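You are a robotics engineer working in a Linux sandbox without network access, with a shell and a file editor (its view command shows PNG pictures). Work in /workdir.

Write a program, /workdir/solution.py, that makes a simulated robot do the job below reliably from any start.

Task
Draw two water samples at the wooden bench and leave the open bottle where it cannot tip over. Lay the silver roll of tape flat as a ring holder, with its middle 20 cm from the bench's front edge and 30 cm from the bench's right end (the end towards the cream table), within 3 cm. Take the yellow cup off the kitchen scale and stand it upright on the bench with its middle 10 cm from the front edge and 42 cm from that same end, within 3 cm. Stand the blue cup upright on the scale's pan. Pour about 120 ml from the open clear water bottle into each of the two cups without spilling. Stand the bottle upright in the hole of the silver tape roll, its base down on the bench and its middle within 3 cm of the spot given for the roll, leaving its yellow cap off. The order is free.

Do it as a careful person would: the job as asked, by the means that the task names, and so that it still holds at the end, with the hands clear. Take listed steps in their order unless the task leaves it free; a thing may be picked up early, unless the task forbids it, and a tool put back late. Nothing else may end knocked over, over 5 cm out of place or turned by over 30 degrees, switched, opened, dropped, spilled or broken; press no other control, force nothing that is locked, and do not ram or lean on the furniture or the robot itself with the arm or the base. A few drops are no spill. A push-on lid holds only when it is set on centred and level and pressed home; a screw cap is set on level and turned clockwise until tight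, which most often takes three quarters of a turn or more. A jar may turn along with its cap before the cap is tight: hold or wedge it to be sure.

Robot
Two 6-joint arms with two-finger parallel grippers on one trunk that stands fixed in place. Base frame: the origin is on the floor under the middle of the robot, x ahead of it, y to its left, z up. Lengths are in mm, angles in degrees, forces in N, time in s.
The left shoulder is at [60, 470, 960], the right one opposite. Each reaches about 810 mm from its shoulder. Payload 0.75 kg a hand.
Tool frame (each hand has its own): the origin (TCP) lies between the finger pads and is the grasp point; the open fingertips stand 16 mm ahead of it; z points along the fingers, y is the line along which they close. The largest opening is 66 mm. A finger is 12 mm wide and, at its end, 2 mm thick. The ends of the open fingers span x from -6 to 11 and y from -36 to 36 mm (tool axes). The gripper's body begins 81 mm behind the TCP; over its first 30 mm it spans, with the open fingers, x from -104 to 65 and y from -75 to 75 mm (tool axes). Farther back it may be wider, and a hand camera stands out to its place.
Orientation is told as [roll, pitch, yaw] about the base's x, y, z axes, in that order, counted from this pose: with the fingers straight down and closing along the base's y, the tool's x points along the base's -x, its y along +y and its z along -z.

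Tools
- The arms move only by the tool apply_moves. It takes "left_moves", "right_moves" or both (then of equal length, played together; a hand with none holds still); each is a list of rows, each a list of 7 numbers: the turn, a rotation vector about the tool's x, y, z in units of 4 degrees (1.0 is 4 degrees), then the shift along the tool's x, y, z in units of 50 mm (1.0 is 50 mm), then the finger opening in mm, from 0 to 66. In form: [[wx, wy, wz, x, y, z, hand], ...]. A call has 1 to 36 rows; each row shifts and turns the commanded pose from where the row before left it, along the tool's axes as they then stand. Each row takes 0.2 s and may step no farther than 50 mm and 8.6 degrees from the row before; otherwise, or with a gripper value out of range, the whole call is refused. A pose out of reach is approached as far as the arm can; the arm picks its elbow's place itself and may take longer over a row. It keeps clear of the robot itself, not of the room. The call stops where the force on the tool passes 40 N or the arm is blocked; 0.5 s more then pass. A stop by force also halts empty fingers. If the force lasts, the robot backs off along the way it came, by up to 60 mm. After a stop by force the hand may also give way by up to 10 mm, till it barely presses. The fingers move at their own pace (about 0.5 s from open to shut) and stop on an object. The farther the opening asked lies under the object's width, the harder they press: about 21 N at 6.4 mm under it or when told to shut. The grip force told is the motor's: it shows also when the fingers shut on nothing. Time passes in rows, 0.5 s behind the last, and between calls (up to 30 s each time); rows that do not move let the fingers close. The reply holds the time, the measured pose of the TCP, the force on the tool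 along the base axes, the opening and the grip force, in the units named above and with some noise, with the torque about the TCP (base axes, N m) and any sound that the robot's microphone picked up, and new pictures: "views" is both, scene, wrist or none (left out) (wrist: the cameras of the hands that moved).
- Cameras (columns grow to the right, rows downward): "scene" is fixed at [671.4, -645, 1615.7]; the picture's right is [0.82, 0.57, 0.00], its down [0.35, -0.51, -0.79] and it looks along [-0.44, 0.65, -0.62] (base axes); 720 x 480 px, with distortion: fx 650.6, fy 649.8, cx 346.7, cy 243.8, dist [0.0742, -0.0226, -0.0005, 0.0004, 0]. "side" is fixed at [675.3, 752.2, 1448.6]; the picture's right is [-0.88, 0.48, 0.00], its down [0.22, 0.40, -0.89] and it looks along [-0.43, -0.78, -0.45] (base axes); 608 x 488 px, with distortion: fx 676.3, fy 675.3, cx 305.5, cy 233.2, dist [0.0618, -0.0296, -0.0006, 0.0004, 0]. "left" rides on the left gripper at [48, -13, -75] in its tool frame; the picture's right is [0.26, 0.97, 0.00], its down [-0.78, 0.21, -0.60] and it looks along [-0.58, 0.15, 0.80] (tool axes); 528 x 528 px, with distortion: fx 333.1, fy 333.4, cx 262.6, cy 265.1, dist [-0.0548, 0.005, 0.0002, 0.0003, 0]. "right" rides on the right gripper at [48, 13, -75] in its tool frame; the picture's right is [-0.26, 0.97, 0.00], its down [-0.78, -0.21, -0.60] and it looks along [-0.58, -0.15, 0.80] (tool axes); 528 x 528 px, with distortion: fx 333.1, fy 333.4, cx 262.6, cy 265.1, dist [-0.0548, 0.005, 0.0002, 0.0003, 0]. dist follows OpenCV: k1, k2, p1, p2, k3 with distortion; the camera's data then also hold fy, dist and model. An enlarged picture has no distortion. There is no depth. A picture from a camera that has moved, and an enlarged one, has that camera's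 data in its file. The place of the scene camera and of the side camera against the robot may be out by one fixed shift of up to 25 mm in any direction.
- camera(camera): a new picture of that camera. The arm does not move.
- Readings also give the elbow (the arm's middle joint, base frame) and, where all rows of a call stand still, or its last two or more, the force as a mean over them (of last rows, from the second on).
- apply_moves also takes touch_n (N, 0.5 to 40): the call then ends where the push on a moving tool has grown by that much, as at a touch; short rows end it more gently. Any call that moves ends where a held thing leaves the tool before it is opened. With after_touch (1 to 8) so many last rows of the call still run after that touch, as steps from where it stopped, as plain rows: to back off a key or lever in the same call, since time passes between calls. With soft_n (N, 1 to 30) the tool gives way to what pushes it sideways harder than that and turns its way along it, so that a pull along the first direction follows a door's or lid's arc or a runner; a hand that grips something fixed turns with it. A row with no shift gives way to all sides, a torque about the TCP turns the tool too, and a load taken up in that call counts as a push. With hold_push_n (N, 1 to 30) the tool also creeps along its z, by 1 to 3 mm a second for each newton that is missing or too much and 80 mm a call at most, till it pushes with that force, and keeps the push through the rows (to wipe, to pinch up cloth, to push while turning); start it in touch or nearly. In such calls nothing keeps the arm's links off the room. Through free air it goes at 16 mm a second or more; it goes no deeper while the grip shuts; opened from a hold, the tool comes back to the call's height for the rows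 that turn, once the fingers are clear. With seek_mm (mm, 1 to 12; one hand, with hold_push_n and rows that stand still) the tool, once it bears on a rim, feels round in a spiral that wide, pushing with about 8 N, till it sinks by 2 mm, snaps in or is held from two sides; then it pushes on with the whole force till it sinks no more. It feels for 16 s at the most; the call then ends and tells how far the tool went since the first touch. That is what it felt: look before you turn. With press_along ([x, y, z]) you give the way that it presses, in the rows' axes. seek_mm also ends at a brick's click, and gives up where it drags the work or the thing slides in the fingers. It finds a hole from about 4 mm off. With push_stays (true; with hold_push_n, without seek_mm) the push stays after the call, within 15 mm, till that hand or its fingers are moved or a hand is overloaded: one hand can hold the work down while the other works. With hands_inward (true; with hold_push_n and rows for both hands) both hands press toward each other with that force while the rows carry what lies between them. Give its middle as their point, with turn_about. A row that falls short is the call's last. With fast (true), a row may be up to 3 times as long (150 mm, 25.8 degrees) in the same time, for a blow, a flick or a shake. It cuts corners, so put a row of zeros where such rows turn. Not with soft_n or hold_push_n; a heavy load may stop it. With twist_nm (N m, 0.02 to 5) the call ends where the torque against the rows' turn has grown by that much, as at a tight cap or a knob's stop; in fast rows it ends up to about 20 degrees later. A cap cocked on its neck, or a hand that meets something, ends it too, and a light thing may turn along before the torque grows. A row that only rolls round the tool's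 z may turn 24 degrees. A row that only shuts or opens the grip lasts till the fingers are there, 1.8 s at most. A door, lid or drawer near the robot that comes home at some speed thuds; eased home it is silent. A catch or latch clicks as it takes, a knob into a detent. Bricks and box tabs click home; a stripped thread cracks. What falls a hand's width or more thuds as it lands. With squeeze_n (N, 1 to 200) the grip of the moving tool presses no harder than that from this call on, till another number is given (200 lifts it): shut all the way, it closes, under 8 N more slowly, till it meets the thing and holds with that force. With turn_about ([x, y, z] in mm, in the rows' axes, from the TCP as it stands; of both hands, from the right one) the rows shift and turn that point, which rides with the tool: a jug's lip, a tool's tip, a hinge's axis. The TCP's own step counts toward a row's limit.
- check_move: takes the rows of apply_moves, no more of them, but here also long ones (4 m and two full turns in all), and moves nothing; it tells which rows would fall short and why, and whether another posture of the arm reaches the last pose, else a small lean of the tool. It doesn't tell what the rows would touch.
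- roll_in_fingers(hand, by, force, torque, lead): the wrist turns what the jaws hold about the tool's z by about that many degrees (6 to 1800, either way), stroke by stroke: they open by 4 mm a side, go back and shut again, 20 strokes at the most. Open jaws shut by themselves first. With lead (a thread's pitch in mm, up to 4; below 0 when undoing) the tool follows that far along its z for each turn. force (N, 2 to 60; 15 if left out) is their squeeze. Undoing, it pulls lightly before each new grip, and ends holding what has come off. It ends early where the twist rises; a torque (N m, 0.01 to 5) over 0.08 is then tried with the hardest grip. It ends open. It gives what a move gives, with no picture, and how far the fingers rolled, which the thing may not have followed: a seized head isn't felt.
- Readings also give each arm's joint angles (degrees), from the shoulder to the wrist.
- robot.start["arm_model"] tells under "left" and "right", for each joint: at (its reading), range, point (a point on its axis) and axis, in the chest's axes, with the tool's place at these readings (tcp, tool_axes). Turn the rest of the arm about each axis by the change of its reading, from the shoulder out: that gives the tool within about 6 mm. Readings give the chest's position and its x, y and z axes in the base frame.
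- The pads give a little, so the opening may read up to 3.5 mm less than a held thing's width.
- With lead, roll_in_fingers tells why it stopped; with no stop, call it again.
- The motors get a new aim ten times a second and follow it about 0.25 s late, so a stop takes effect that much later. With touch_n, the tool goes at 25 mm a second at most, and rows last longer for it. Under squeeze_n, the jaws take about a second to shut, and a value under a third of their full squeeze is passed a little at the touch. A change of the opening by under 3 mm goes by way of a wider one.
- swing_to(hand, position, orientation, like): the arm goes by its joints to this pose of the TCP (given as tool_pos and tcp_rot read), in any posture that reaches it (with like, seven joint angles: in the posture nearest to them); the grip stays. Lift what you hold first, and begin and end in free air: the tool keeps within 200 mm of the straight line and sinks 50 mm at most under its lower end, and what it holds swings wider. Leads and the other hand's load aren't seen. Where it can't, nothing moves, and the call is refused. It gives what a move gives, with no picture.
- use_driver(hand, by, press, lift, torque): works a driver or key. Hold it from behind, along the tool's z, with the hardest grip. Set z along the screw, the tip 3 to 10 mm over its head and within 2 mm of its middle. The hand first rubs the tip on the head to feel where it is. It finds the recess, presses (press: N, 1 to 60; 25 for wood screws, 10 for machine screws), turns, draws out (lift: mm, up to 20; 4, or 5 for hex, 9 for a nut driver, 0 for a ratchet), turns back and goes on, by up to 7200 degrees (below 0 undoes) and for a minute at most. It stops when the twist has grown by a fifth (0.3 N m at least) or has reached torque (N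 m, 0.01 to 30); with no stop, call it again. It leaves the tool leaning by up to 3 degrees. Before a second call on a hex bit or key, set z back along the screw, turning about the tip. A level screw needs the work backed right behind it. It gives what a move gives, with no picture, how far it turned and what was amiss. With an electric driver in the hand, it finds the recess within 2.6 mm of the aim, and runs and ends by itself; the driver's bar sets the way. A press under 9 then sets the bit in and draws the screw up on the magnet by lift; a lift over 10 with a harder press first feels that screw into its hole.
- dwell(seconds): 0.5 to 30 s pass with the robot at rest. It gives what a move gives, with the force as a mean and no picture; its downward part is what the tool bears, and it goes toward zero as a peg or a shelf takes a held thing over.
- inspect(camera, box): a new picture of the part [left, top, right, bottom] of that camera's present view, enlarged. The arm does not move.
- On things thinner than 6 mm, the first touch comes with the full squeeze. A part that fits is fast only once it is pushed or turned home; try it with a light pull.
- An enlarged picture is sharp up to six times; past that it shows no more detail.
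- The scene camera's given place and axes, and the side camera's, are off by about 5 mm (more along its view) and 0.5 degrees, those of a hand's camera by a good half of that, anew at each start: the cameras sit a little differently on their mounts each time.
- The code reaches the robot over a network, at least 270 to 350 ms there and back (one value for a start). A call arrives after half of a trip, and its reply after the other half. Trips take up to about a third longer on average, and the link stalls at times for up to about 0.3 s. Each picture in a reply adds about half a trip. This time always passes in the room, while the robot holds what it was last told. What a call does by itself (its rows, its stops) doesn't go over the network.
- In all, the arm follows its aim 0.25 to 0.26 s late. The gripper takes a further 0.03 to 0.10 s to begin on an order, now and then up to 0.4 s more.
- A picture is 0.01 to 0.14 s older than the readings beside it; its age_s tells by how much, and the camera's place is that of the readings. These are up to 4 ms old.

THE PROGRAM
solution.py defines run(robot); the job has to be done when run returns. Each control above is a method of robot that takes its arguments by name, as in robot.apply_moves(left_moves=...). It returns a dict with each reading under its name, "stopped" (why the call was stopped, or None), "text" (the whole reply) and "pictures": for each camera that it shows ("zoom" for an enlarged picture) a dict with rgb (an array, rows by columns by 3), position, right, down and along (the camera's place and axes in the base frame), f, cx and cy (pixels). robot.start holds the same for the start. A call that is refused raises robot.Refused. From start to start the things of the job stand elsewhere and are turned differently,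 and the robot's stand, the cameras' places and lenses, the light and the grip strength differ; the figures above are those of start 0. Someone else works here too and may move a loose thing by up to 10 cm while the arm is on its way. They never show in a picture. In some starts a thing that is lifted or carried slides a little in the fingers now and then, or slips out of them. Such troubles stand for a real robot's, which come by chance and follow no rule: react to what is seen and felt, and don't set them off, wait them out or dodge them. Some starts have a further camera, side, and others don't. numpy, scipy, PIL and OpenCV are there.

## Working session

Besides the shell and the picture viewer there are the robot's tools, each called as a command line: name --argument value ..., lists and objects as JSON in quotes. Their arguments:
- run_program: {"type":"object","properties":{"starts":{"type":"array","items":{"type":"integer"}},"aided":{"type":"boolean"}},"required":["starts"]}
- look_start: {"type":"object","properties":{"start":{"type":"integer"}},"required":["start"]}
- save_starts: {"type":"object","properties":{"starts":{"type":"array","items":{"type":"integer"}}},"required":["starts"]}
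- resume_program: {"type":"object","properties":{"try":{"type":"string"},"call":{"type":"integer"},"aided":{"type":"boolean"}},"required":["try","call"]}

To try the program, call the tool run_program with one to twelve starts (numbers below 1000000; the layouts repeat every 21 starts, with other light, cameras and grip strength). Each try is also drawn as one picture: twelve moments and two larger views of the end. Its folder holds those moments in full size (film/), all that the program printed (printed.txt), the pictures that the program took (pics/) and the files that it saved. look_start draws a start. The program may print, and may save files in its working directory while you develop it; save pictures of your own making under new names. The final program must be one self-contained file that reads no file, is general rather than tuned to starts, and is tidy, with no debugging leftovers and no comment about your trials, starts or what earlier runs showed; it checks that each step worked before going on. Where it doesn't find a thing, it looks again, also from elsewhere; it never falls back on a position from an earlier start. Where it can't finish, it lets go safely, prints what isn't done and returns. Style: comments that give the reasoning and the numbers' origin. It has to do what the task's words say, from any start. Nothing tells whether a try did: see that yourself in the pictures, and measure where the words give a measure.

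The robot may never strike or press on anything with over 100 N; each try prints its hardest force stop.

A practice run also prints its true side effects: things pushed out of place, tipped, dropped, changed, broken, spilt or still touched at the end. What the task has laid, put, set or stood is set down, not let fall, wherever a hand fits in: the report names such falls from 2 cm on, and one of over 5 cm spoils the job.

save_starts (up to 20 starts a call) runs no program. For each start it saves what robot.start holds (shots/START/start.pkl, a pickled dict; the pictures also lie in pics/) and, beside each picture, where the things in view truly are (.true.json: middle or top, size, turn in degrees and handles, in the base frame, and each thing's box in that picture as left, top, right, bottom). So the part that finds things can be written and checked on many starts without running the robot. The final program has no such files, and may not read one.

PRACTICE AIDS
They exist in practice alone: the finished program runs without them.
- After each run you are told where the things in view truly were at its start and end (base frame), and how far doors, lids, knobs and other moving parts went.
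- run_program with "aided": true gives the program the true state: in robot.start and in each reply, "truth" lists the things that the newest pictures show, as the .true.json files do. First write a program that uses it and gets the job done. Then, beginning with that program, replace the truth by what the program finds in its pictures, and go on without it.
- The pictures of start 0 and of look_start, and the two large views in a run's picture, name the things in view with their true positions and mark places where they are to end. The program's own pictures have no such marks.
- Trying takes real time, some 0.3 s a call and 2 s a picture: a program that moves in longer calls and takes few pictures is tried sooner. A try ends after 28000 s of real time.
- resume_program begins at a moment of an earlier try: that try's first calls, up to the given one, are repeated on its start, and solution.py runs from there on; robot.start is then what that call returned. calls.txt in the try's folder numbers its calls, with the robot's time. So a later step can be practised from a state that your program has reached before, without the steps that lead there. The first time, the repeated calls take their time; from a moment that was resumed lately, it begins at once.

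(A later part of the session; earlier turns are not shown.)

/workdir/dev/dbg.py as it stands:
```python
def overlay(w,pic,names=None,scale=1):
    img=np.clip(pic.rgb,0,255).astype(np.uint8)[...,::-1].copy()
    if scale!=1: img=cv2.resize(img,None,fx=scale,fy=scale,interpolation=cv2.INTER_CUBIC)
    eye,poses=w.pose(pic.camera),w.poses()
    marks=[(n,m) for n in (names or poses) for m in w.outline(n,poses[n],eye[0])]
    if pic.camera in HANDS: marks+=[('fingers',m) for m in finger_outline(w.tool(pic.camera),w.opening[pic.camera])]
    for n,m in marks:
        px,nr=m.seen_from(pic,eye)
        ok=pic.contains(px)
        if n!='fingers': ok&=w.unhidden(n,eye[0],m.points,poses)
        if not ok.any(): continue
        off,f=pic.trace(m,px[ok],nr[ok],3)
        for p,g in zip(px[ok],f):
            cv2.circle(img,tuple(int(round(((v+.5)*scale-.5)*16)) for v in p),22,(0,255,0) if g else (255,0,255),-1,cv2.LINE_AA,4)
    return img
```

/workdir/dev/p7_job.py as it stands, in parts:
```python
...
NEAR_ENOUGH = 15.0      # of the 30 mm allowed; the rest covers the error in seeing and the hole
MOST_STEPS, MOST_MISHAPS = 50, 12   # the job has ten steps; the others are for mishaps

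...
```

```bash
cd /workdir/dev; cat p1_geom.py p2_vision.py
```

```text
"""Draw two water samples and stand the open bottle in the tape roll.

The right hand moves the tape roll and handles the bottle; the left hand moves the cups and
watches the pouring. Each cup is filled while it stands on the kitchen scale, so that the
display tells how much went in. All places come from outlines fitted to the pictures; the same
fit calibrates the cameras and the arms' joints as the work goes on.

Units: mm, degrees, grams, seconds. A pose is a pair (position, matrix of axes as columns).
"""
import contextlib
import copy
import functools
import itertools
import math

import cv2
import numpy as np
from scipy.linalg import block_diag
from scipy.spatial.transform import Rotation

# ---------------------------------------------------------------------------------------------
# The job, from the task's words. Spots are (from the front edge, from the right end).
# ---------------------------------------------------------------------------------------------
TAPE_SPOT = (200.0, 300.0)
YELLOW_SPOT = (100.0, 420.0)
SAMPLE = 120.0

# ---------------------------------------------------------------------------------------------
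# Sizes of the things, measured in pictures. Heights count from a thing's own foot.
# ---------------------------------------------------------------------------------------------
BENCH_Z = 900.0
CUP_FOOT_R, CUP_RIM_R, CUP_INNER_R, CUP_H = 28.4, 36.2, 34.5, 99.5
CUP_TAPER = math.degrees(math.atan2(CUP_RIM_R - CUP_FOOT_R, CUP_H))
TAPE_R, TAPE_HOLE_R, TAPE_H = 57.4, 38.0, 48.3
TAPE_CORE_R = 40.7                      # where the silver meets the brown cardboard core
BOTTLE_R, BOTTLE_H = 32.3, 213.0
LABEL_FOOT, LABEL_TOP = 62.9, 111.6     # the label's green band and its thin green line
RING_R, RING_H = 14.0, 199.0            # the yellow ring that the cap left on the neck
LIP_R = 11.0
SCALE_HALF, SCALE_H = (110.0, 85.0), 18.0
PAN_MIDDLE = (18.0, 0.0)                # these three in the scale's axes, from its middle
DISPLAY_MIDDLE, DISPLAY_HALF = (-86.4, 0.0), (12.1, 30.0)
TARE_MIDDLE, TARE_R = (-86.4, -55.0), 9.3

# What each thing fills, as stacked cylinders (radius, bottom, top).
SOLIDS = {
    "tape": [(TAPE_R, 0, TAPE_H)],
    "yellow": [(32.5, 0, 50), (CUP_RIM_R, 50, CUP_H)],
    "blue": [(32.5, 0, 50), (CUP_RIM_R, 50, CUP_H)],
    "bottle": [(BOTTLE_R, 0, 152), (27, 152, 168), (22, 168, 182), (17, 182, BOTTLE_H)],
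}
LOOSE = tuple(SOLIDS)

# Balls (x, y, z, radius in the tool's axes) that cover the gripper as described and as seen in
# the fixed cameras. A finger's y counts from its pad, the hand camera's toward its own side.
OPEN = 66.0
FINGER_BALLS = np.array([(3, 1, 13, 5), (2, 5, 0, 9), (0, 10, -20, 15), (-3, 15, -42, 20),
                         (-3, 17, -62, 22.0)])
BODY_BALLS = np.array([(0, -52, -88, 28), (0, 0, -88, 30), (0, 52, -88, 28), (-48, 0, -110, 30),
                       (-78, 0, -110, 30), (0, 0, -125, 38), (0, 0, -165, 38.0)])
HAND_CAMERA_R, LINK_R = 20.0, 38.0

# ---------------------------------------------------------------------------------------------
# Geometry
# ---------------------------------------------------------------------------------------------
UP = np.array([0.0, 0.0, 1.0])
FINGERS_DOWN = np.diag([-1.0, 1.0, -1.0])   # the tool's axes at roll = pitch = yaw = 0


class Mishap(Exception):
    """A hand lost a thing, missed it or was stopped: the step is worth another try."""

    def __init__(self, hand, words):
        super().__init__(words)
        self.hand = hand


class Trouble(Exception):
    """A step can't be done."""


def best_of(options):
    """The (rating, ...) tuple with the highest rating."""
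    return max(options, key=lambda option: option[0])


def norm(v):
    return np.linalg.norm(v, axis=-1)


def unit(v):
    return v / np.maximum(norm(v), 1e-9)[..., None]


def ramp(x, low, high):
    """0 at low, 1 at high, linear between."""
    return np.clip((x - low) / (high - low), 0, 1)


def wrap(angle):
    return (angle + 180) % 360 - 180


def turn(vector):
    """The rotation matrix of a rotation vector in degrees."""
    return cv2.Rodrigues(np.radians(np.asarray(vector, float)))[0]


def turn_between(before, after):
    """The rotation vector, in base axes, that takes one set of axes to another."""
    return Rotation.from_matrix(after @ before.T).as_rotvec(degrees=True)


def about_y(angle):
    c, s = math.cos(math.radians(angle)), math.sin(math.radians(angle))
    return np.array([[c, 0, s], [0, 1, 0], [-s, 0, c]])


def about_z(angle):
    c, s = math.cos(math.radians(angle)), math.sin(math.radians(angle))
    return np.array([[c, -s, 0], [s, c, 0], [0, 0, 1]])


def heading(v):
    return math.degrees(math.atan2(v[1], v[0]))


def level(angle):
    """The horizontal unit vector of a heading."""
    return about_z(angle)[:, 0]


def lean(axes):
    """How far a thing's axis is from upright."""
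    return math.degrees(math.acos(np.clip(axes[2, 2], -1, 1)))


def aim(yaw, down, roll=0.0):
    """Tool axes with the fingers pointing along yaw, so many degrees below the horizon."""
    return about_z(yaw) @ about_y(90 + down) @ about_z(roll)


def compose(a, b):
    return a[0] + a[1] @ b[0], a[1] @ b[1]


def invert(a):
    return -a[1].T @ a[0], a[1].T


def nudge(pose, twist):
    """A pose shifted by twist[:3] and turned about its own origin by twist[3:]."""
    return pose[0] + twist[:3], turn(twist[3:]) @ pose[1]


def shifted(pose, by):
    return pose[0] + by, pose[1]


def between(a, b, share):
    return a[0] + (b[0] - a[0]) * share, turn(turn_between(a[1], b[1]) * share) @ a[1]


class Linkage:
    """One arm's kinematics: waist, shoulder, elbow and a three-joint wrist."""

    JOINTS = [0, 1, 3, 4, 5, 6]     # the readings list seven angles; the third never moves

    def __init__(self, start, hand):
        model = start["arm_model"][hand]
        point, at = np.array(model["point"]), np.array(model["at"])
        upper = point[3] - point[1]
        self.shoulder = point[1] + np.array(start["chest position"])
        self.upper, self.fore = norm(upper), norm(point[5] - point[3])
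        self.hand = norm(np.array(model["tcp"]) - point[5])
        self.crank = math.degrees(math.atan2(upper[0], upper[2])) - at[1]
        mirror = math.copysign(1, model["axis"][0][2])
        self.sign = np.array([mirror, 1, 1, mirror, 1, mirror])
        self.limits = np.array(model["range"])[self.JOINTS]

    def forward(self, joints):
        """The tool's pose, and a point and the axis of each joint."""
        q = joints * self.sign
        waist = about_z(q[0])
        elbow = self.shoulder + waist @ about_y(q[1] + self.crank)[:, 2] * self.upper
        fore = waist @ about_y(q[1] + q[2]) @ about_z(q[3])
        wrist = elbow + fore[:, 2] * self.fore
        tool = fore @ about_y(q[4]) @ about_z(q[5])
        points = np.array([self.shoulder, self.shoulder, elbow, wrist, wrist, wrist])
        axes = np.array([UP, waist[:, 1], waist[:, 1], fore[:, 2], fore[:, 1], tool[:, 2]])
        return (wrist + tool[:, 2] * self.hand, tool), points, axes * self.sign[:, None]

    def torque(self, joints, load, own_weight=True):
        """The torque on each joint, in N m, from a load at the TCP and from the arm's links."""
        (place, tool), points, axes = self.forward(joints)
        masses = [(load, place, 6)]     # grams, where, and how many joints bear it
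        if own_weight:
            masses += [(800, points[2], 2), (700, points[3], 3), (800, place - 110 * tool[:, 2], 6)]
        return sum((np.cross(at - points, -9.81e-6 * grams * UP) * axes).sum(1)
                   * (np.arange(6) < count) for grams, at, count in masses)

    def inverse(self, pose, near):
        """Joint angles for a pose, elbow up and forearm rolled near this; None if out of reach."""
        wrist = pose[0] - pose[1][:, 2] * self.hand - self.shoulder
        a, b, c = self.upper, self.fore, norm(wrist)
        if not 0.3 * a < c < a + b:
            return None
        waist = heading(wrist)
        rise = math.degrees(math.atan2(math.hypot(wrist[0], wrist[1]), wrist[2])
                            - math.acos((a * a + c * c - b * b) / (2 * a * c)))
        bend = 180 - math.degrees(math.acos((a * a + b * b - c * c) / (2 * a * b)))
        rest = (about_z(waist) @ about_y(rise + bend)).T @ pose[1]
        roll = heading(rest[:, 2])
        if abs(wrap(roll - near * self.sign[3])) > 90:
            roll = wrap(roll + 180)
        rest = about_z(-roll) @ rest
        pitch = math.degrees(math.atan2(rest[0, 2], rest[2, 2]))
        spin = math.degrees(math.atan2(rest[1, 0], rest[1, 1]))
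        return self.sign * [waist, rise - self.crank, bend + self.crank, roll, pitch, spin]


# ---------------------------------------------------------------------------------------------
# Pictures and outlines
# ---------------------------------------------------------------------------------------------
# Every camera's colours are scaled so that the bench's wood comes out as this; the colour
# limits in likeness() lie between the wood's colour and each thing's after that scaling.
WOOD = np.array([205.0, 175.0, 135.0])

# Edges of one open finger in the tool's axes (the other is its mirror image), fitted to the
# hand cameras' pictures: across the tip, along the inner face and along the outer ridge.
FINGER_EDGES = np.array([[(5.4, 33.0, 16.8), (1.9, 32.9, 16.7)],
                         [(-3.4, 33.5, 10.4), (-21.4, 38.4, -40.2)],
                         [(9.4, 37.0, 12.6), (16.3, 50.8, -21.2)]])


def likeness(colour, rgb):
    """How much pixels look like a named colour, from 0 to 1."""
    r, g, b = rgb[..., 0], rgb[..., 1], rgb[..., 2]

    def over(p, q):
        return (p - q) / (p + q + 12)   # the 12 keeps the grain of dark pixels from counting

    light = (r + g + b) / 3
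    if colour == "blue":
        return ramp(over(b, r), 0.12, 0.30)
    if colour == "yellow":
        return ramp(over(np.minimum(r, g), b), 0.27, 0.47) * ramp(over(r, g), -0.02, 0.03)
    if colour == "ring":                # thin, so its yellow is blurred with what lies behind
        return ramp(over(np.minimum(r, g), b), 0.10, 0.55) * ramp(over(r, g), -0.02, 0.03)
    if colour == "green":
        return ramp(over(g, r), -0.02, 0.20) * ramp(over(g, b), 0.0, 0.08)
    if colour == "deep green":
        return ramp(over(g, r), 0.05, 0.13) * ramp(over(g, b), 0.0, 0.08)
    if colour == "display":
        return ramp(over(g, r), 0.0, 0.035) * ramp(over(g, b), 0.02, 0.05) * ramp(light, 70, 100)
    if colour == "silver":
        return ramp(over(r, b), 0.15, 0.09) * ramp(over(r, b), -0.2, -0.1) * ramp(light, 55, 85)
    if colour == "wood":                # glare can bleach it, but what lies around it is dark
        return ramp(over(r, b), -0.10, 0.12) * ramp(light, 75, 115)
    return ramp(np.maximum(r, b), 125, 75) * ramp(abs(over(r, b)), 0.3, 0.2)    # black


class Picture:
    """A picture with its lens and colour balance; the camera's pose is the World's business."""

    def __init__(self, camera, data, balance):
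        self.camera = camera
        self.focal = np.array([data["f"], data.get("fy", data["f"])])
        self.centre = np.array([data["cx"], data["cy"]])
        self.dist = np.array(data.get("dist", np.zeros(5)), float)
        self.size = np.array(data["rgb"].shape[1::-1])
        self.rgb = cv2.GaussianBlur(data["rgb"] * np.float32(balance), (0, 0), 0.7)
        self.maps = {}

    def project(self, eye, points):
        local = (points - eye[0]) @ eye[1]
        flat = np.clip(local[..., :2] / np.maximum(local[..., 2:], 1), -3, 3)
        x, y = flat[..., 0], flat[..., 1]
        k1, k2, p1, p2, k3 = self.dist
        r2 = np.minimum(x * x + y * y, 2)   # the lens model folds back far outside the picture
        bulge = 1 + r2 * (k1 + r2 * (k2 + r2 * k3))
        return self.centre + self.focal * np.stack(
            [x * bulge + 2 * p1 * x * y + p2 * (r2 + 2 * x * x),
             y * bulge + p1 * (r2 + 2 * y * y) + 2 * p2 * x * y], -1)

    def contains(self, pixels, margin=4):
        return ((pixels > margin) & (pixels < self.size - 1 - margin)).all(-1)

    def sample(self, pixels, image=None):
        image = self.rgb if image is None else image
        grid = np.ascontiguousarray(pixels, np.float32).reshape(-1, pixels.shape[-2], 2)
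        values = cv2.remap(image, grid, None, cv2.INTER_LINEAR, borderMode=cv2.BORDER_REPLICATE)
        return values.reshape(pixels.shape[:-1] + image.shape[2:])

    def agreement(self, mark, pixels, normals, reach):
        """How well a mark fits at these pixels when it may be up to reach pixels off (0 to 1)."""
        key = mark.colour, round(reach)
        if key not in self.maps:
            self.maps[key] = cv2.GaussianBlur(likeness(mark.colour, self.rgb), (0, 0), key[1] / 2)

        def value(steps):
            return self.sample(pixels + steps * reach * normals, self.maps[key])

        if mark.is_line:
            fit = np.clip(4 * (value(0) - np.maximum(value(1.7), value(-1.7))), -0.3, 1)
        else:
            fit = value(-1) - value(1)
        return fit * self.contains(pixels)

    def trace(self, mark, pixels, normals, reach):
        """Seek a mark along its normals: how many of them out it lies, and where it was found."""
        steps = np.arange(-reach - 5, reach + 5.1, 0.5)
        rows = np.arange(len(pixels))[:, None]
        line = pixels[:, None] + normals[:, None] * steps[:, None]
        across = (normals[:, ::-1] * [1, -1])[:, None]
        profile = sum(self.sample(line + k * across) for k in (-1, 0, 1)) / 3
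        peak = norm(np.roll(profile, -1, 1) - np.roll(profile, 1, 1))
        # Where glare washes the colour out, any edge will do, except for the black robot's.
        black = likeness("black", profile) * (not mark.close)
        response = (0.45 * ramp(peak, 0, 9) + peak / 1000) * (
            np.maximum(np.roll(black, 5, 1), np.roll(black, -5, 1)) < 0.7)
        if mark.is_line:
            peak = likeness(mark.colour, profile)
            response = 2.5 * (peak - np.maximum(np.roll(peak, 9, 1), np.roll(peak, -9, 1)))
        elif mark.colour:
            like = likeness(mark.colour, profile)
            step = sum(np.roll(like, k, 1) - np.roll(like, -k, 1) for k in (1, 3, 5)) / 3
            response = step if mark.close else np.maximum(response * (step > -0.1), step)
        nearness = np.where(abs(steps) <= reach, 1 - 0.4 * (steps / reach) ** 2, 0)
        best = ((response + 0.01) * nearness).argmax(1)[:, None].clip(10, len(steps) - 11)
        found = response[rows, best][:, 0] > 0.4
        # The colour tells which edge it is; the steepest change tells exactly where it lies.
        window = np.arange(-4, 5)
        best += window[(peak[rows, best + window] * (1 - window ** 2 / 50)).argmax(1)][:, None]
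        weight = peak[rows, best + window]
        weight = np.maximum(weight - 0.6 * weight.max(1, keepdims=True), 0) + 1e-9
        offsets = (weight * steps[best + window]).sum(1) / weight.sum(1)
        return offsets, found & self.contains(pixels + normals * offsets[:, None])


class Mark:
    """Points on a stretch of outline, each with a point further along and one on the inside.

    An edge has the colour on its inside only; a line is a thin stripe of the colour.
    slack is how far, in mm, the real outline may be from this simple shape. A close mark is so
    near the camera that its colour is sure and that the fingers can only be behind it.
    """

    def __init__(self, colour, points, onward, inside, is_line=False, slack=0.3, valid=True,
                 close=False):
        self.colour, self.is_line, self.slack, self.close = colour, is_line, slack, close
        self.points, self.onward, self.inside = points, onward, inside
        self.valid = np.broadcast_to(valid, points.shape[:-1])

    def seen_from(self, picture, eye):
        """The points' pixels and their outward normals."""
        pixels = picture.project(eye, self.points)
        normals = unit(picture.project(eye, self.onward) - pixels)[..., ::-1] * [1, -1]
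        outward = ((pixels - picture.project(eye, self.inside)) * normals).sum(-1)
        return pixels, normals * np.where(outward < 0, -1, 1)[..., None]


def round_outline(name, pose, eye):
    """The marks of a cup, the roll or the bottle; pose[0] may hold many places at once."""
    foot, axis = pose[0][..., None, :], pose[1][:, 2]
    height = (eye - foot) @ axis
    away = eye - foot - height[..., None] * axis
    toward = unit(away)
    aside = np.cross(axis, toward)
    spread = np.linspace(-0.92, 0.92, 16)

    def at(angle, r, h):
        """A point of the thing; angle is in radians from the side that faces the camera."""
        angle, r, h = (np.asarray(v, float)[..., None] for v in (angle, r, h))
        return foot + r * (np.cos(angle) * toward + np.sin(angle) * aside) + h * axis

    def arc(colour, angle, r, h, inside, **more):
        return Mark(colour, at(angle, r, h), at(angle + 0.02, r, h), inside, **more)

    def flanks(colour, r0, h0, r1, h1, close=False):
        slope = (r1 - r0) / (h1 - h0)
        graze = np.arccos(np.clip((r0 + slope * (height - h0)) / (norm(away) + 1e-6), -1, 1))
        angle = graze * np.repeat([-1, 1], 8)
        h = np.tile(np.linspace(h0 + 3, h1 - 5, 8), 2)
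        r = r0 + slope * (h - h0)
        return graze, Mark(colour, at(angle, r, h), at(angle, r + slope, h + 1), at(0, 0, h),
                           valid=graze > 0.5, close=close)  # it is out of sight from overhead

    if name == "bottle":
        # From close by, the label's far side shows through the water as a paler band along its
        # foot. From afar, a white date stamp blurs into that edge.
        close = norm(away).max() < 100
        graze, sides = flanks(None, BOTTLE_R, LABEL_FOOT, BOTTLE_R, LABEL_TOP, close)
        near = 0.9 * graze * spread
        return [sides,
                arc("deep green" if close else "green", near, BOTTLE_R, LABEL_FOOT,
                    at(near, BOTTLE_R, LABEL_TOP), slack=0.3 if close else 1.0, close=close),
                arc("green", near, BOTTLE_R, LABEL_TOP, foot, is_line=True),
                arc("ring", 1.6 * spread, RING_R, RING_H, foot, is_line=True, slack=0.6)]
    colour, r0, h0, r1, h1 = (("silver", TAPE_R, 0, TAPE_R, TAPE_H) if name == "tape" else
                              (name, CUP_FOOT_R, 1.4, CUP_RIM_R, CUP_H))
    graze, sides = flanks(colour, r0, h0, r1, h1)
    near, far = graze * spread, np.pi + (np.pi - graze) * spread
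    middle = at(0, 0, h1 / 2)
    marks = [sides,
             arc(colour, np.where(height > h0, near, far), r0, h0, middle, slack=0.7,
                 valid=graze > 0.5),
             arc(colour, np.where(height > h1, far, near), r1, h1, middle)]
    if name == "tape":
        circle = np.linspace(0, 2 * np.pi, 24, endpoint=False)
        marks.append(arc(colour, circle, TAPE_CORE_R, TAPE_H, at(circle, TAPE_R, TAPE_H)))
    else:   # the hand that holds a cup sees little of it but the near rim against its dark inside
        marks.append(arc(None, graze * np.linspace(-0.9, 0.9, 24), CUP_INNER_R, CUP_H, middle,
                         slack=0.7, valid=(graze > 0.5) & (height > h1)
                         & (np.hypot(norm(away), height - h1) < 110)))
    return marks


def straight_mark(colour, pose, edges, count, inward, slack=0.3):
    """A mark along straight edges given in a pose's axes; inward leads to each edge's inside."""
    edges = np.asarray(edges, float)
    along = (edges[:, 1] - edges[:, 0])[:, None]
    points = edges[:, :1] + along * np.linspace(0, 1, count)[:, None]
    return Mark(colour, *(pose[0][..., None, :] + p.reshape(-1, 3) @ pose[1].T for p in (
        points, points + 0.3 * unit(along), points + np.asarray(inward)[:, None])), slack=slack)


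def scale_outline(pose):
    def frame(colour, middle, half, corner, count, slack):
        (x, y), (a, b) = middle, half
        edges = [[(x + s * a, y + t * (b - corner), SCALE_H) for t in (-1, 1)] for s in (-1, 1)]
        edges += [[(x + t * (a - corner), y + s * b, SCALE_H) for t in (-1, 1)] for s in (-1, 1)]
        inward = [(3, 0, 0), (-3, 0, 0), (0, 3, 0), (0, -3, 0)]
        return straight_mark(colour, pose, edges, count, inward, slack)

    spokes = np.array([level(a) for a in range(0, 360, 30)])
    rim = np.r_[TARE_MIDDLE, SCALE_H + 1.5] + TARE_R * spokes
    button = straight_mark("black", pose, np.stack([rim, rim + np.cross(UP, spokes)], 1), 1,
                           -3 * spokes, 0.8)
    return [frame("silver", (0, 0), SCALE_HALF, 22, 6, 3.0), button,
            frame("display", DISPLAY_MIDDLE, DISPLAY_HALF, 4, 6, 0.3)]


def bench_outline(pose, eye):
    """The front edge and the right end, from their corner on.

    From beside the bench its wooden side hides where the top ends, so an edge counts only
    for a camera that is above the top.
    """
    local = (eye - pose[0].reshape(-1, 3).min(0)) @ pose[1]
    edges = [([(0, 20, 0), (0, 760, 0)], (5, 0, 0)), ([(20, 0, 0), (420, 0, 0)], (0, 5, 0))]
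    return [straight_mark("wood", pose, [edge], 30, [inward], 2.5)
            for (edge, inward), within in zip(edges, local) if within > 5]


def finger_outline(pose, opening):
    edges = FINGER_EDGES + [0, (opening - 66) / 2, 0]
    inward = np.array([(0, 0, -3), (3, 1, 0), (-3, 0, 0)])
    return [straight_mark("black", pose, edges * flip, 9, inward * flip, 0.1)
            for flip in ([1, 1, 1], [1, -1, 1])]


def behind(eye, points, pose, solid):
    """Which points a thing hides from an eye."""
    start, ray = (eye - pose[0]) @ pose[1], (points - eye) @ pose[1] + 1e-9
    a, b = (ray[..., :2] ** 2).sum(-1), ray[..., :2] @ start[:2]
    hidden = np.zeros(points.shape[:-1], bool)
    for radius, bottom, top in solid:
        square = b * b - a * (start[:2] @ start[:2] - (radius + 1.5) ** 2)
        root = np.sqrt(np.maximum(square, 0))
        ends = (bottom - start[2]) / ray[..., 2], (top - start[2]) / ray[..., 2]
        enter = np.maximum(np.maximum((-b - root) / a, np.minimum(*ends)), 0)
        leave = np.minimum(np.minimum((-b + root) / a, np.maximum(*ends)), 1)
        hidden |= (square > 0) & (enter < leave)
    return hidden


def behind_balls(eye, points, middles, radii):
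    """Which points an arm hides from an eye."""
    rays, offsets = points - eye, middles - eye
    share = np.clip(rays @ offsets.T / (rays ** 2).sum(1)[:, None], 0, 1)
    return (norm(share[..., None] * rays[:, None] - offsets) < radii).any(1)


# The display's digits 0 to 9, each in a cell 0.8 of its height wide, as averaged from pictures.
DIGITS = """
..###+.. ..+##... ..####+. ..####+. ....##+. .######. ..+###.. +######+ .+####+. ..###+..
.##++##. .####... .##++##. .##++##. ...+##+. .##++++. .+##+##. +++++##+ .##++##. .##++##.
.#+..##. +#.##... +#+..+#+ +++..+#+ ..+#+#+. .##..... .##..++. .....##. +#+..+#+ +#+..##.
+#+..+#+ ...##... .....##+ .....##. ..#++#+. .#++++.. +#+.+... ....+#.. .##..##. +#+..+#+
+#+..+#+ ...##... ....+#+. ...###+. .+#.+#+. +######. +#####+. ...+#+.. .+####+. +##..##+
+#+..+#+ ...##... ...###.. ...+##+. +#+.+#+. .++..##+ +##..##+ ...##... .##++##. .######+
+#+..+#+ ...##... ..##+... .....+#+ ##+++##+ .....+#+ +#+..+#+ ..+#+... +#+..+#+ ..++++#+
.##..##. ...##... .##+.... +#+..+#+ #######+ +++..+#+ .##..+#+ ..+#+... +#+..+#+ .++..##.
.+#++#+. .++##++. +##+++++ .##++##+ ....+#+. .##++##. .+#++##. ..##.... +##++##+ .##++#+.
..+##+.. +######+ +######+ .+####+. ....+#+. .+###+.. ..+###+. ..##.... .+####+. ..###+..
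"""


def read_display(picture, eye, scale):
    """The grams that the scale shows; None unless every digit is clear.

    The text is centred, so the number of digits fixes where each one stands: in units of their
    height they are 0.787 apart, and their middle is 0.152 up and 0.628 left of the display's.
    """
    def pattern(cells):
        return unit(cells - cells.mean(-1, keepdims=True))

    cells = DIGITS.split()
    digits = pattern(np.array([[".+#".index(c) for c in "".join(cells[d::10])] for d in range(10)]))
    shifts = np.array(list(itertools.product(np.arange(-1.2, 1.3, 0.3), repeat=2)))
    grid = np.stack(np.meshgrid(0.475 - np.arange(20) / 20, 0.375 - np.arange(16) / 20,
                                indexing="ij"), -1)
    for count, height in ((3, 14.1), (2, 15.3), (1, 15.3)):
        middles = np.array([(0.152, 0.628 + 0.787 * ((count - 1) / 2 - i)) for i in range(count)])
        flat = (DISPLAY_MIDDLE + shifts[:, None, None, None]
                + height * (middles[:, None, None] + grid))
        points = scale[0] + SCALE_H * UP + flat @ scale[1][:, :2].T
        grey = picture.sample(picture.project(eye, points)).mean(-1)
        ink = -grey.reshape(-1, count, 10, 2, 8, 2).mean((3, 5)).reshape(-1, count, 80)
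        match = pattern(ink) @ digits.T
        match = match[match.max(2).sum(1).argmax()]
        worst = match.max(1).min()  # the right digit gives 0.9, a wrong count of digits 0.2
        if worst > 0.55:
            return int("".join(map(str, match.argmax(1)))) if worst > 0.78 else None
    return None
```

```bash
cd /workdir/dev; export OMP_NUM_THREADS=1 OPENBLAS_NUM_THREADS=1; time K=0.9 SHOW=5.5 python3 bs2.py "[1,2,3,4]" "022_*"
```

```text
n 48 median 1.5 max 2.5
real	7m8.066s
user	13m11.262s
sys	0m14.930s
```

```bash
cd /workdir/dev; cat p4_arm.py; cat /tmp/sv.py; cat build.py
```

```text
# ---------------------------------------------------------------------------------------------
# Moving an arm
# ---------------------------------------------------------------------------------------------
ROW_S, ROW_MM, ROW_DEG, MOST_ROWS = 0.2, 50.0, 4.0, 36      # the units and limits of apply_moves
REST_ROWS = 3           # the soft joints creep on for about a second after a move
ROOMY = 25.0            # more clearance than this makes a way no better
CEILING = BENCH_Z + BOTTLE_H + 30   # above this a hand passes over everything within its reach
NO_WAY = -1000.0
SWING_SPEED = 20.0      # degrees a second; faster, the joints' friction nears the force stop
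BENT = 12.0             # degrees from straight at which the wrist still follows rows safely
ASTRAY = 90.0, 10.0     # mm and degrees from the command: twice what the loaded arm sags

# The joints are soft and have friction, so a command has to lead the angle that is wanted.
# Fitted to the differences between commands and readings, joint by joint from the waist out.
SAG = np.array([0, 0.165, 0.095, 0.3, 0.25, 0])             # degrees per N m of weight
FRICTION = np.array([0.14, 0.52, 0.28, 0.3, 0.22, 0.26])    # degrees, the way the joint turns
DRAG = np.array([0, 0.058, 0.02, 0, 0, 0])                  # more of that per N m
LOAD_COUNTS = 1.6       # a load makes the arm sag this much more than its own weight does
# Reversing a heavy joint jolts the arm, which is not worth it for less than this many degrees.
TRIFLE = np.array([0.04, 0.13, 0.1, 0.1, 0.08, 0.08])


def gap_to(points, pose, solid):
    """How far points are from a thing; below zero inside it."""
    local = (points - pose[0]) @ pose[1]
    radius, bottom, top = np.array(solid, float).T[..., None]
    out = norm(local[:, :2]) - radius
    over = np.maximum(bottom - local[:, 2], local[:, 2] - top)
    return np.where((out > 0) & (over > 0), np.hypot(out, over), np.maximum(out, over)).min(0)


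def hull(name):
    """Points on a thing's surface, in its own axes."""
    spokes = np.array([level(a) for a in range(0, 360, 20)])
    return np.vstack([radius * spokes + h * UP for radius, bottom, top in SOLIDS[name]
                      for h in np.linspace(bottom, top, 2 + int(top - bottom) // 25)])


def way_through(poses, step=25.0):
    """Poses along straight lines through the given ones, at most step mm or step / 3 deg apart."""
    way = [poses[0]]
    for a, b in zip(poses, poses[1:]):
        count = math.ceil(max(norm(b[0] - a[0]), 3 * norm(turn_between(a[1], b[1])), 1e-6) / step)
        way += [between(a, b, (i + 1) / count) for i in range(count)]
    return way


def eased(seconds, rest=REST_ROWS):
    """For each row the share of a move that is done by then, starting and stopping gently."""
    count = max(math.ceil(seconds / ROW_S), 1)
    share = np.minimum(np.arange(1, count + 1 + rest) / count, 1)
    return share ** 2 * (3 - 2 * share)


class Arm:
    """Moves one tool to true poses, which the World turns into readings."""

    def __init__(self, robot, world, hand):
        self.robot, self.world, self.hand = robot, world, hand
        self.other = HANDS[1 - HANDS.index(hand)]
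        self.linkage = world.linkage[hand]
        self.command, self.opening = world.read[hand], OPEN
        self.sense = np.zeros(6, int)   # the way in which each joint last turned: 1 or -1
        self.extra = np.zeros((3, 6))   # lead found missing lately, in rows indexed by sense

    def pose(self):
        return self.world.tool(self.hand)

    def bearing(self, place):
        """The heading of a place from the shoulder: the wrist is straightest when aimed so."""
        return heading(place - self.linkage.shoulder)

    # ----- planning --------------------------------------------------------------------------

    def joints_along(self, way, near=0.0, planning=True):
        """Joint readings along a way; None if it leaves the reach or whirls the wrist round.

        Plans keep further from the limits, to leave something for later corrections.
        """
        margin, straightest = (8, 42) if planning else (0, 12)
        path = []
        for pose in way:
            joints = self.world.joints_for(self.hand, pose, near)
            if joints is None or (abs(joints - self.linkage.limits.mean(1))
                                  > np.ptp(self.linkage.limits, axis=1) / 2 - margin).any():
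                return None
            if joints[2] < straightest or (path and abs(joints - path[-1]).max() > 60):
                return None
            path.append(joints)
            near = joints[3]
        return path

    def clearance(self, way, opening=None, touching=(), load=None, others=None):
        """The least gap, along a way, from this arm and its load to everything else.

        touching names things that the arm may touch; load is (name, pose in the tool's axes).
        """
        world, gaps = self.world, [ROOMY]
        carried = [name for name, hand in world.holder.items() if hand == self.hand]
        if load is None and carried:
            load = carried[0], world.local(carried[0])
        things = {name: pose for name, pose in world.poses().items()
                  if name in SOLIDS and name not in (*touching, *carried, load and load[0])}
        middles, radii = map(np.concatenate, zip(*(world.balls(self.hand, pose, opening)
                                                   for pose in way)))
        for beside in others or [None]:
            far_middles, far_radii = world.balls(self.other, beside)
            gaps.append((norm(middles[:, None] - far_middles) - radii[:, None] - far_radii).min()
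                        - 15)   # the arms' own planner wants more room than things need
        if load:
            surface = np.vstack([place + hull(load[0]) @ axes.T
                                 for place, axes in (compose(pose, load[1]) for pose in way)])
            middles, radii = np.vstack([middles, surface]), np.pad(radii, (0, len(surface)))
        gaps += [(gap_to(middles, pose, SOLIDS[name]) - radii).min()
                 for name, pose in things.items()]
        return min(*gaps, (middles[:, 2] - radii - world.on_support(middles)[:, 2]).min())

    def room(self, poses, near=0.0, planning=True, **options):
        """The clearance along lines through these poses; NO_WAY if the arm can't follow them."""
        way = way_through(poses)
        path = self.joints_along(way, near, planning)
        if path is None or min(abs(joints[4]) for joints in path) < 6:  # a straight wrist whirls
            return NO_WAY
        return self.clearance(way, **options)

    def ease(self, pose):
        """A rating of the posture, up to 0.

        The joints' friction shows as force on the tool, the more so the straighter the elbow and
        the wrist are; with both nearly straight it can set off the force stop by itself.
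        """
        joints = self.world.joints_for(self.hand, pose, 0)
        if joints is None:
            return NO_WAY
        return min(joints[2] - 72, 0) / 3 + min(abs(joints[4]) - 20, 0) / 2

    def above(self, pose, ceiling, near=0.0):
        """A pose up and back from this one, from which the hand can swing over everything."""
        bearing, options = self.bearing(pose[0]), []
        for pitch, back in itertools.product((0, 20), range(0, 201, 25)):
            high = pose[0] - back * level(bearing), turn(pitch * level(bearing - 90)) @ pose[1]
            middles, radii = self.world.balls(self.hand, high)
            high = shifted(high, max(0, ceiling - (middles[:, 2] - radii)[:-10].min()) * UP)
            room = min(self.room([pose, high], near, planning=False), self.room([high]), 12)
            options.append((room + self.ease(high) / 5 - pitch / 20 - back / 200, high))
        return best_of(options)[1]

    # ----- moving ----------------------------------------------------------------------------

    def joints_at(self, pose, near):
        joints = self.world.joints_for(self.hand, pose, near)
        if joints is None:
            raise Trouble(f"the {self.hand} arm can't reach where it has to go")
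        return joints

    def command_for(self, joints):
        """The command that brings the joints to these readings, coming the way they last turned."""
        torque = self.linkage.torque(joints, LOAD_COUNTS * self.world.load[self.hand])
        lead = self.sense * (FRICTION + DRAG * abs(torque)) - SAG * torque
        return self.linkage.forward(joints + lead + self.extra[self.sense, range(6)])[0]

    def order(self, control, command, **arguments):
        """Call a control that is to end with this commanded pose, and check that it did.

        Rows are steps from the robot's own commanded pose, so ours must never part from it.
        """
        try:
            reply = control(**arguments)
        except self.robot.Refused as refusal:
            raise Trouble(f"the {self.hand} arm refused to move: {refusal}") from refusal
        self.world.note(reply)
        self.command, read = command, self.world.read[self.hand]
        off = norm(np.array([read[0] - command[0], turn_between(read[1], command[1])]))
        if reply["stopped"] or "out of reach" in reply["text"] or (off > ASTRAY).any():
            # A stop makes the reading the command; a row out of reach ends the call where it is.
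            self.extra[:] = 0
            joints = self.world.joints[self.hand]
            self.command = read if reply["stopped"] else self.command_for(joints)
            raise Mishap(self.hand, reply["stopped"] or f"the {self.hand} arm fell short")

    def send(self, commands):
        """Command these poses, one a row or, where a step is too long for that, more."""
        commands = way_through([self.command, *commands])[1:]
        for first in range(0, len(commands), MOST_ROWS):
            rows, (place, axes) = [], self.command
            for pose in commands[first:first + MOST_ROWS]:
                rows.append([*(turn_between(axes, pose[1]) @ axes / ROW_DEG).tolist(),
                             *((pose[0] - place) @ axes / ROW_MM).tolist(), self.opening])
                place, axes = pose
            self.order(self.robot.apply_moves, (place, axes), **{self.hand + "_moves": rows})

    def follow(self, path, times, rest=REST_ROWS):
        """Take the joints through these readings at about these times."""
        at = eased(times[-1], rest) * times[-1]
        commands, turned_at, sense = [], path[0], self.sense
        for joints in np.transpose([np.interp(at, times, angles) for angles in zip(*path)]):
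            change = np.where(abs(joints - turned_at) > TRIFLE, joints - turned_at, 0)
            turned_at = turned_at + change
            sense = np.where(change, np.sign(change), sense).astype(int)
            self.sense += np.sign(sense - self.sense)   # a reversal takes two rows
            self.extra *= np.exp(-abs(change) / 30)
            commands.append(self.command_for(joints))
        self.send(commands)
        if rest:    # what the joints that moved fell short by is added to their lead
            short = path[-1] - self.joints_at(self.pose(), path[-1][3])
            self.extra[self.sense, range(6)] += short * (turned_at != path[0])
            self.extra = self.extra.clip(-1.5, 1.5)

    def move(self, *poses, speed=80.0, rest=REST_ROWS):
        """Run along lines through these poses; for the speed, 4 mm count as one degree."""
        way = way_through([self.pose(), *poses], 8)
        path = self.joints_along(way, self.world.joints[self.hand][3], planning=False)
        if path is None:
            raise Trouble(f"the {self.hand} arm can't reach where it has to go")
        lengths = np.cumsum([0] + [max(norm(b[0] - a[0]), 4 * norm(turn_between(a[1], b[1])), 1e-6)
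                                   for a, b in zip(way, way[1:])])
        self.follow(path, lengths / speed, rest)

    def sweep(self, joints, rest=REST_ROWS):
        """Turn each joint evenly to these readings."""
        start = self.world.joints[self.hand]
        self.follow((start, joints), (0, max(abs(joints - start).max() / SWING_SPEED, 2)), rest)

    def swing(self, pose):
        """Go to a pose by the joints; unlike a line, this may pass the straight wrist.

        Rows can stick where the wrist is straight, so that short stretch is left to swing_to.
        For more than that, swing_to doesn't keep close enough to a known way.
        """
        start, end = self.world.joints[self.hand], self.joints_at(pose, 0)
        if start[4] * end[4] < 0:
            shares = (abs(start[4]) + np.array([-BENT, BENT])) / abs(end[4] - start[4])
            before, after = start + np.outer(shares.clip(0, 1), end - start)
            self.sweep(before, rest=0)
            place, axes = command = self.command_for(after)
            angles = Rotation.from_matrix(axes @ FINGERS_DOWN).as_euler("xyz", degrees=True)
            with contextlib.suppress(Trouble):      # if it refuses, the rows have to do
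                self.order(self.robot.swing_to, command, hand=self.hand, position=place.tolist(),
                           orientation=angles.tolist(), like=np.insert(after, 2, 0).tolist())
        self.sweep(end)

    def roll(self, by, speed):
        """Turn the last joint alone; the others keep their commands and so stay as they are."""
        place, axes = self.command
        self.sense[5] = np.sign(by * self.linkage.sign[5]) or self.sense[5]
        self.send([(place, axes @ about_z(by * share))
                   for share in eased(abs(by) / speed, 2 * REST_ROWS)])

    def settle(self, pose, within=1.5, tries=4):
        """Correct until the tool is there; within may differ along the tool's three axes."""
        for _ in range(tries):
            place, axes = self.pose()
            if ((abs((pose[0] - place) @ axes) < within).all()
                    and norm(turn_between(axes, pose[1])) < 0.8):
                return
            self.move(pose, speed=40)

    def grip(self, opening):
        """Set the fingers, and give them a second to get there."""
        self.opening = float(opening)
        self.send([self.command] * 5)

    def travel(self, pose):
        """Take the empty hand to a pose: straight if there is room, else over everything."""
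        here, near = self.pose(), self.world.joints[self.hand][3]
        if (self.room([here, pose], near, planning=False) > self.clearance([here, pose]) - 3
                and abs(self.joints_along(way_through([here, pose]), near, False)[-1][3]) < 90):
            self.move(pose)
            return
        for ceiling in CEILING + np.array([0, 40, 80]):     # a swing sags between its ends
            out, back = self.above(here, ceiling, near), self.above(pose, ceiling)
            path = np.linspace(self.joints_at(out, near), self.joints_at(back, 0), 16)
            if self.clearance([self.linkage.forward(joints)[0] for joints in path]) > 12:
                break
        if norm(out[0] - here[0]) > 1:
            self.move(out, rest=0)
        self.swing(back)
        if norm(back[0] - pose[0]) > 1:
            self.move(pose)
import sys,pickle; sys.path.insert(0,'/workdir/dev'); import build
exec(build.source()); np.set_printoptions(precision=0,suppress=True,linewidth=200)
J=Job(type('B',(),dict(start=pickle.load(open('/workdir/shots/0/start.pkl','rb'))))); w=J.world
last={h:w.joints[h] for h in HANDS}
for h,p,y in eval(sys.argv[1]) if len(sys.argv)>1 else SURVEY:
    a=J.arms[h]; pose=(np.array(p,float),aim(y,88)); q=w.joints_for(h,pose,0)
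    path=np.linspace(last[h],q,16); low=min((lambda m,r:(m[:,2]-r)[:-10].min())(*w.balls(h,a.linkage.forward(x)[0])) for x in path)
    w.joints[h]=q; w.read[h]=pose; last[h]=q
    m,r=w.balls('left'); m2,r2=w.balls('right'); gap=(norm(m[:,None]-m2)-r[:,None]-r2).min()
    print(h,p,y,q,'OK' if a.joints_along([pose]) else 'BAD','low %.0f gap %.0f'%(low,gap))
print(J.arms['right'].linkage.limits.T)
#!/usr/bin/env python3
"""build.py [final | RUN UPTO]: writes ../solution.py"""
import sys,glob,os
os.chdir('/workdir/dev')
def source(): return ''.join(open(f).read().rstrip('\n')+'\n\n\n' for f in sorted(glob.glob('p[0-9]*_*.py'))).rstrip('\n')+'\n'
def dev(conf=''): return source()+open('tail.py').read().replace('#DBG',open('dbg.py').read()).replace('#DEVCONF',conf)
if __name__=='__main__':
    a=sys.argv[1:]
    if a==['final']: s=source()
    elif a==['noside']: s=dev('DEV.update(noside=True)')
    elif len(a)==2: s=dev(f"DEV.update(replay='/workdir/runs/{a[0]}/calls.pkl',upto={a[1]})")
    else: s=dev()
    compile(s,'solution.py','exec'); open('../solution.py','w').write(s); print(len(s.splitlines()),'lines')
```

```bash
cd /workdir/dev; export OMP_NUM_THREADS=1 OPENBLAS_NUM_THREADS=1; python3 /tmp/sv.py; cat mk.sh; sed -i 's/# the job has ten steps; the others are for mishaps/# the job has twelve steps; the others are for mishaps/' p7_job.py; time ./mk.sh 0 4
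```

```text
right (290, -215, 1190) 50 [ 48.   1.  63.   0. 114.  -2.] OK low 1140 gap 522
left (255, 190, 1190) -55 [ 55.   1.  63.  -0. 114.   0.] OK low 1140 gap 230
left (340, 270, 1190) -70 [ 35.   2.  62.   1. 114. -35.] OK low 1172 gap 300
right (330, -330, 1190) 68 [ 27.  -6.  72.   1. 113. -41.] OK low 1172 gap 402
right (360, -380, 1190) -120 [ 18.  -2.  67.  -2. 117. 137.] OK low 1172 gap 494
right (330, -440, 1190) -100 [  8. -11.  77.  -2. 115. 107.] OK low 1172 gap 543
right (290, -215, 1190) 20 [ 49.   2.  63.  -1. 114.  28.] OK low 1172 gap 323
left (255, 190, 1190) -25 [ 56.   1.  63.  -1. 114.  30.] OK low 1172 gap 258
right (340, -270, 1190) -95 [ 36.   4.  59.  -2. 118. 131.] OK low 1172 gap 332
[[-175. -104.    2. -175. -105. -175.]
 [ 175.   70.  178.  175.  126.  175.]]
#!/bin/bash
# mk.sh A B SEED : mock on two cores, short output
m=$(( ($1+$2)/2 )); python3 mock.py $1 $m $3 > /tmp/m0.txt & python3 mock.py $m $2 $3 > /tmp/m1.txt; wait
cat /tmp/m0.txt /tmp/m1.txt | sed -E 's/ y-?[0-9]+e[0-9]+w-?[0-9]+//g; s/ W[1-9][0-9]*//g; s/ cpu[0-9]+//' | cut -c1-300
0 [ 298. -450.]  Sr Sl Sl Sr Sr |tape -1,88,43 |pour Sr Sr |holster |yellow 1,66,-39 |blue 1,66,-54 |pour |holster |withdraw Sr Sr {} 231s 97c
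1 [ 298. -450.]  Sr Sl Sl Sr Sr |tape -1,88,44 |pour Sr Sr |holster |yellow 1,66,-39 |blue 1,66,-54 |pour |holster |withdraw Sr Sr {} 231s 97c
2 [ 248. -550.]  Sr Sl Sl Sr Sr |tape -1,88,32 |pour Sr Sr |holster |yellow 1,42,-49 |blue 1,58,-64 |pour |holster |withdraw Sr Sr {} 236s 97c
3 [ 248. -500.]  Sr Sl Sl Sr Sr |tape -1,88,47 |pour Sr Sr |holster |yellow 1,58,-46 |blue 1,66,-62 |pour |holster |withdraw {} 226s 93c
real	0m21.133s
user	0m39.004s
sys	0m0.210s
```

```bash
cd /workdir/dev; python3 build.py noside; cat stat.py
```

```text
2140 lines
import sys,re,glob,numpy as np
for d in sorted(glob.glob(f'/workdir/runs/{sys.argv[1]}_start*')):
    t=open(d+'/log.txt').read(); out=[d.split('/')[-1],'side' if 'side' in t else 'NOSIDE']
    for n in('tape','bottle','yellow','blue'):
        v=np.array([[float(x) for x in m.split()] for m in re.findall(n+r'@\[([^\]]*)\]',t)])
        if len(v): r=np.linalg.norm(v,axis=1); out.append(f'{n[0:2]}{r.min():.0f}-{r.max():.0f}')
    F=[int(x) for x in re.findall(r' F(\d+)',t)]; out.append(f'Fmax{max(F)}')
    out.append('missed:'+','.join(f'{k}{t.count(chr(39)+k+chr(39))}' for k in('tape','bottle','yellow','blue','scale','bench') if chr(39)+k+chr(39) in t))
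    out.append('swings%d'%t.count(' swing '))
    g=t.split('>> reach_round_bottle')[1].split('grip right 0')[0] if '>> reach_round_bottle' in t else ''
    out.append('lat '+' '.join(m.split()[1] for m in re.findall(r'err\[([^\]]*)\]',g)[4:]))
    print(*out)
```

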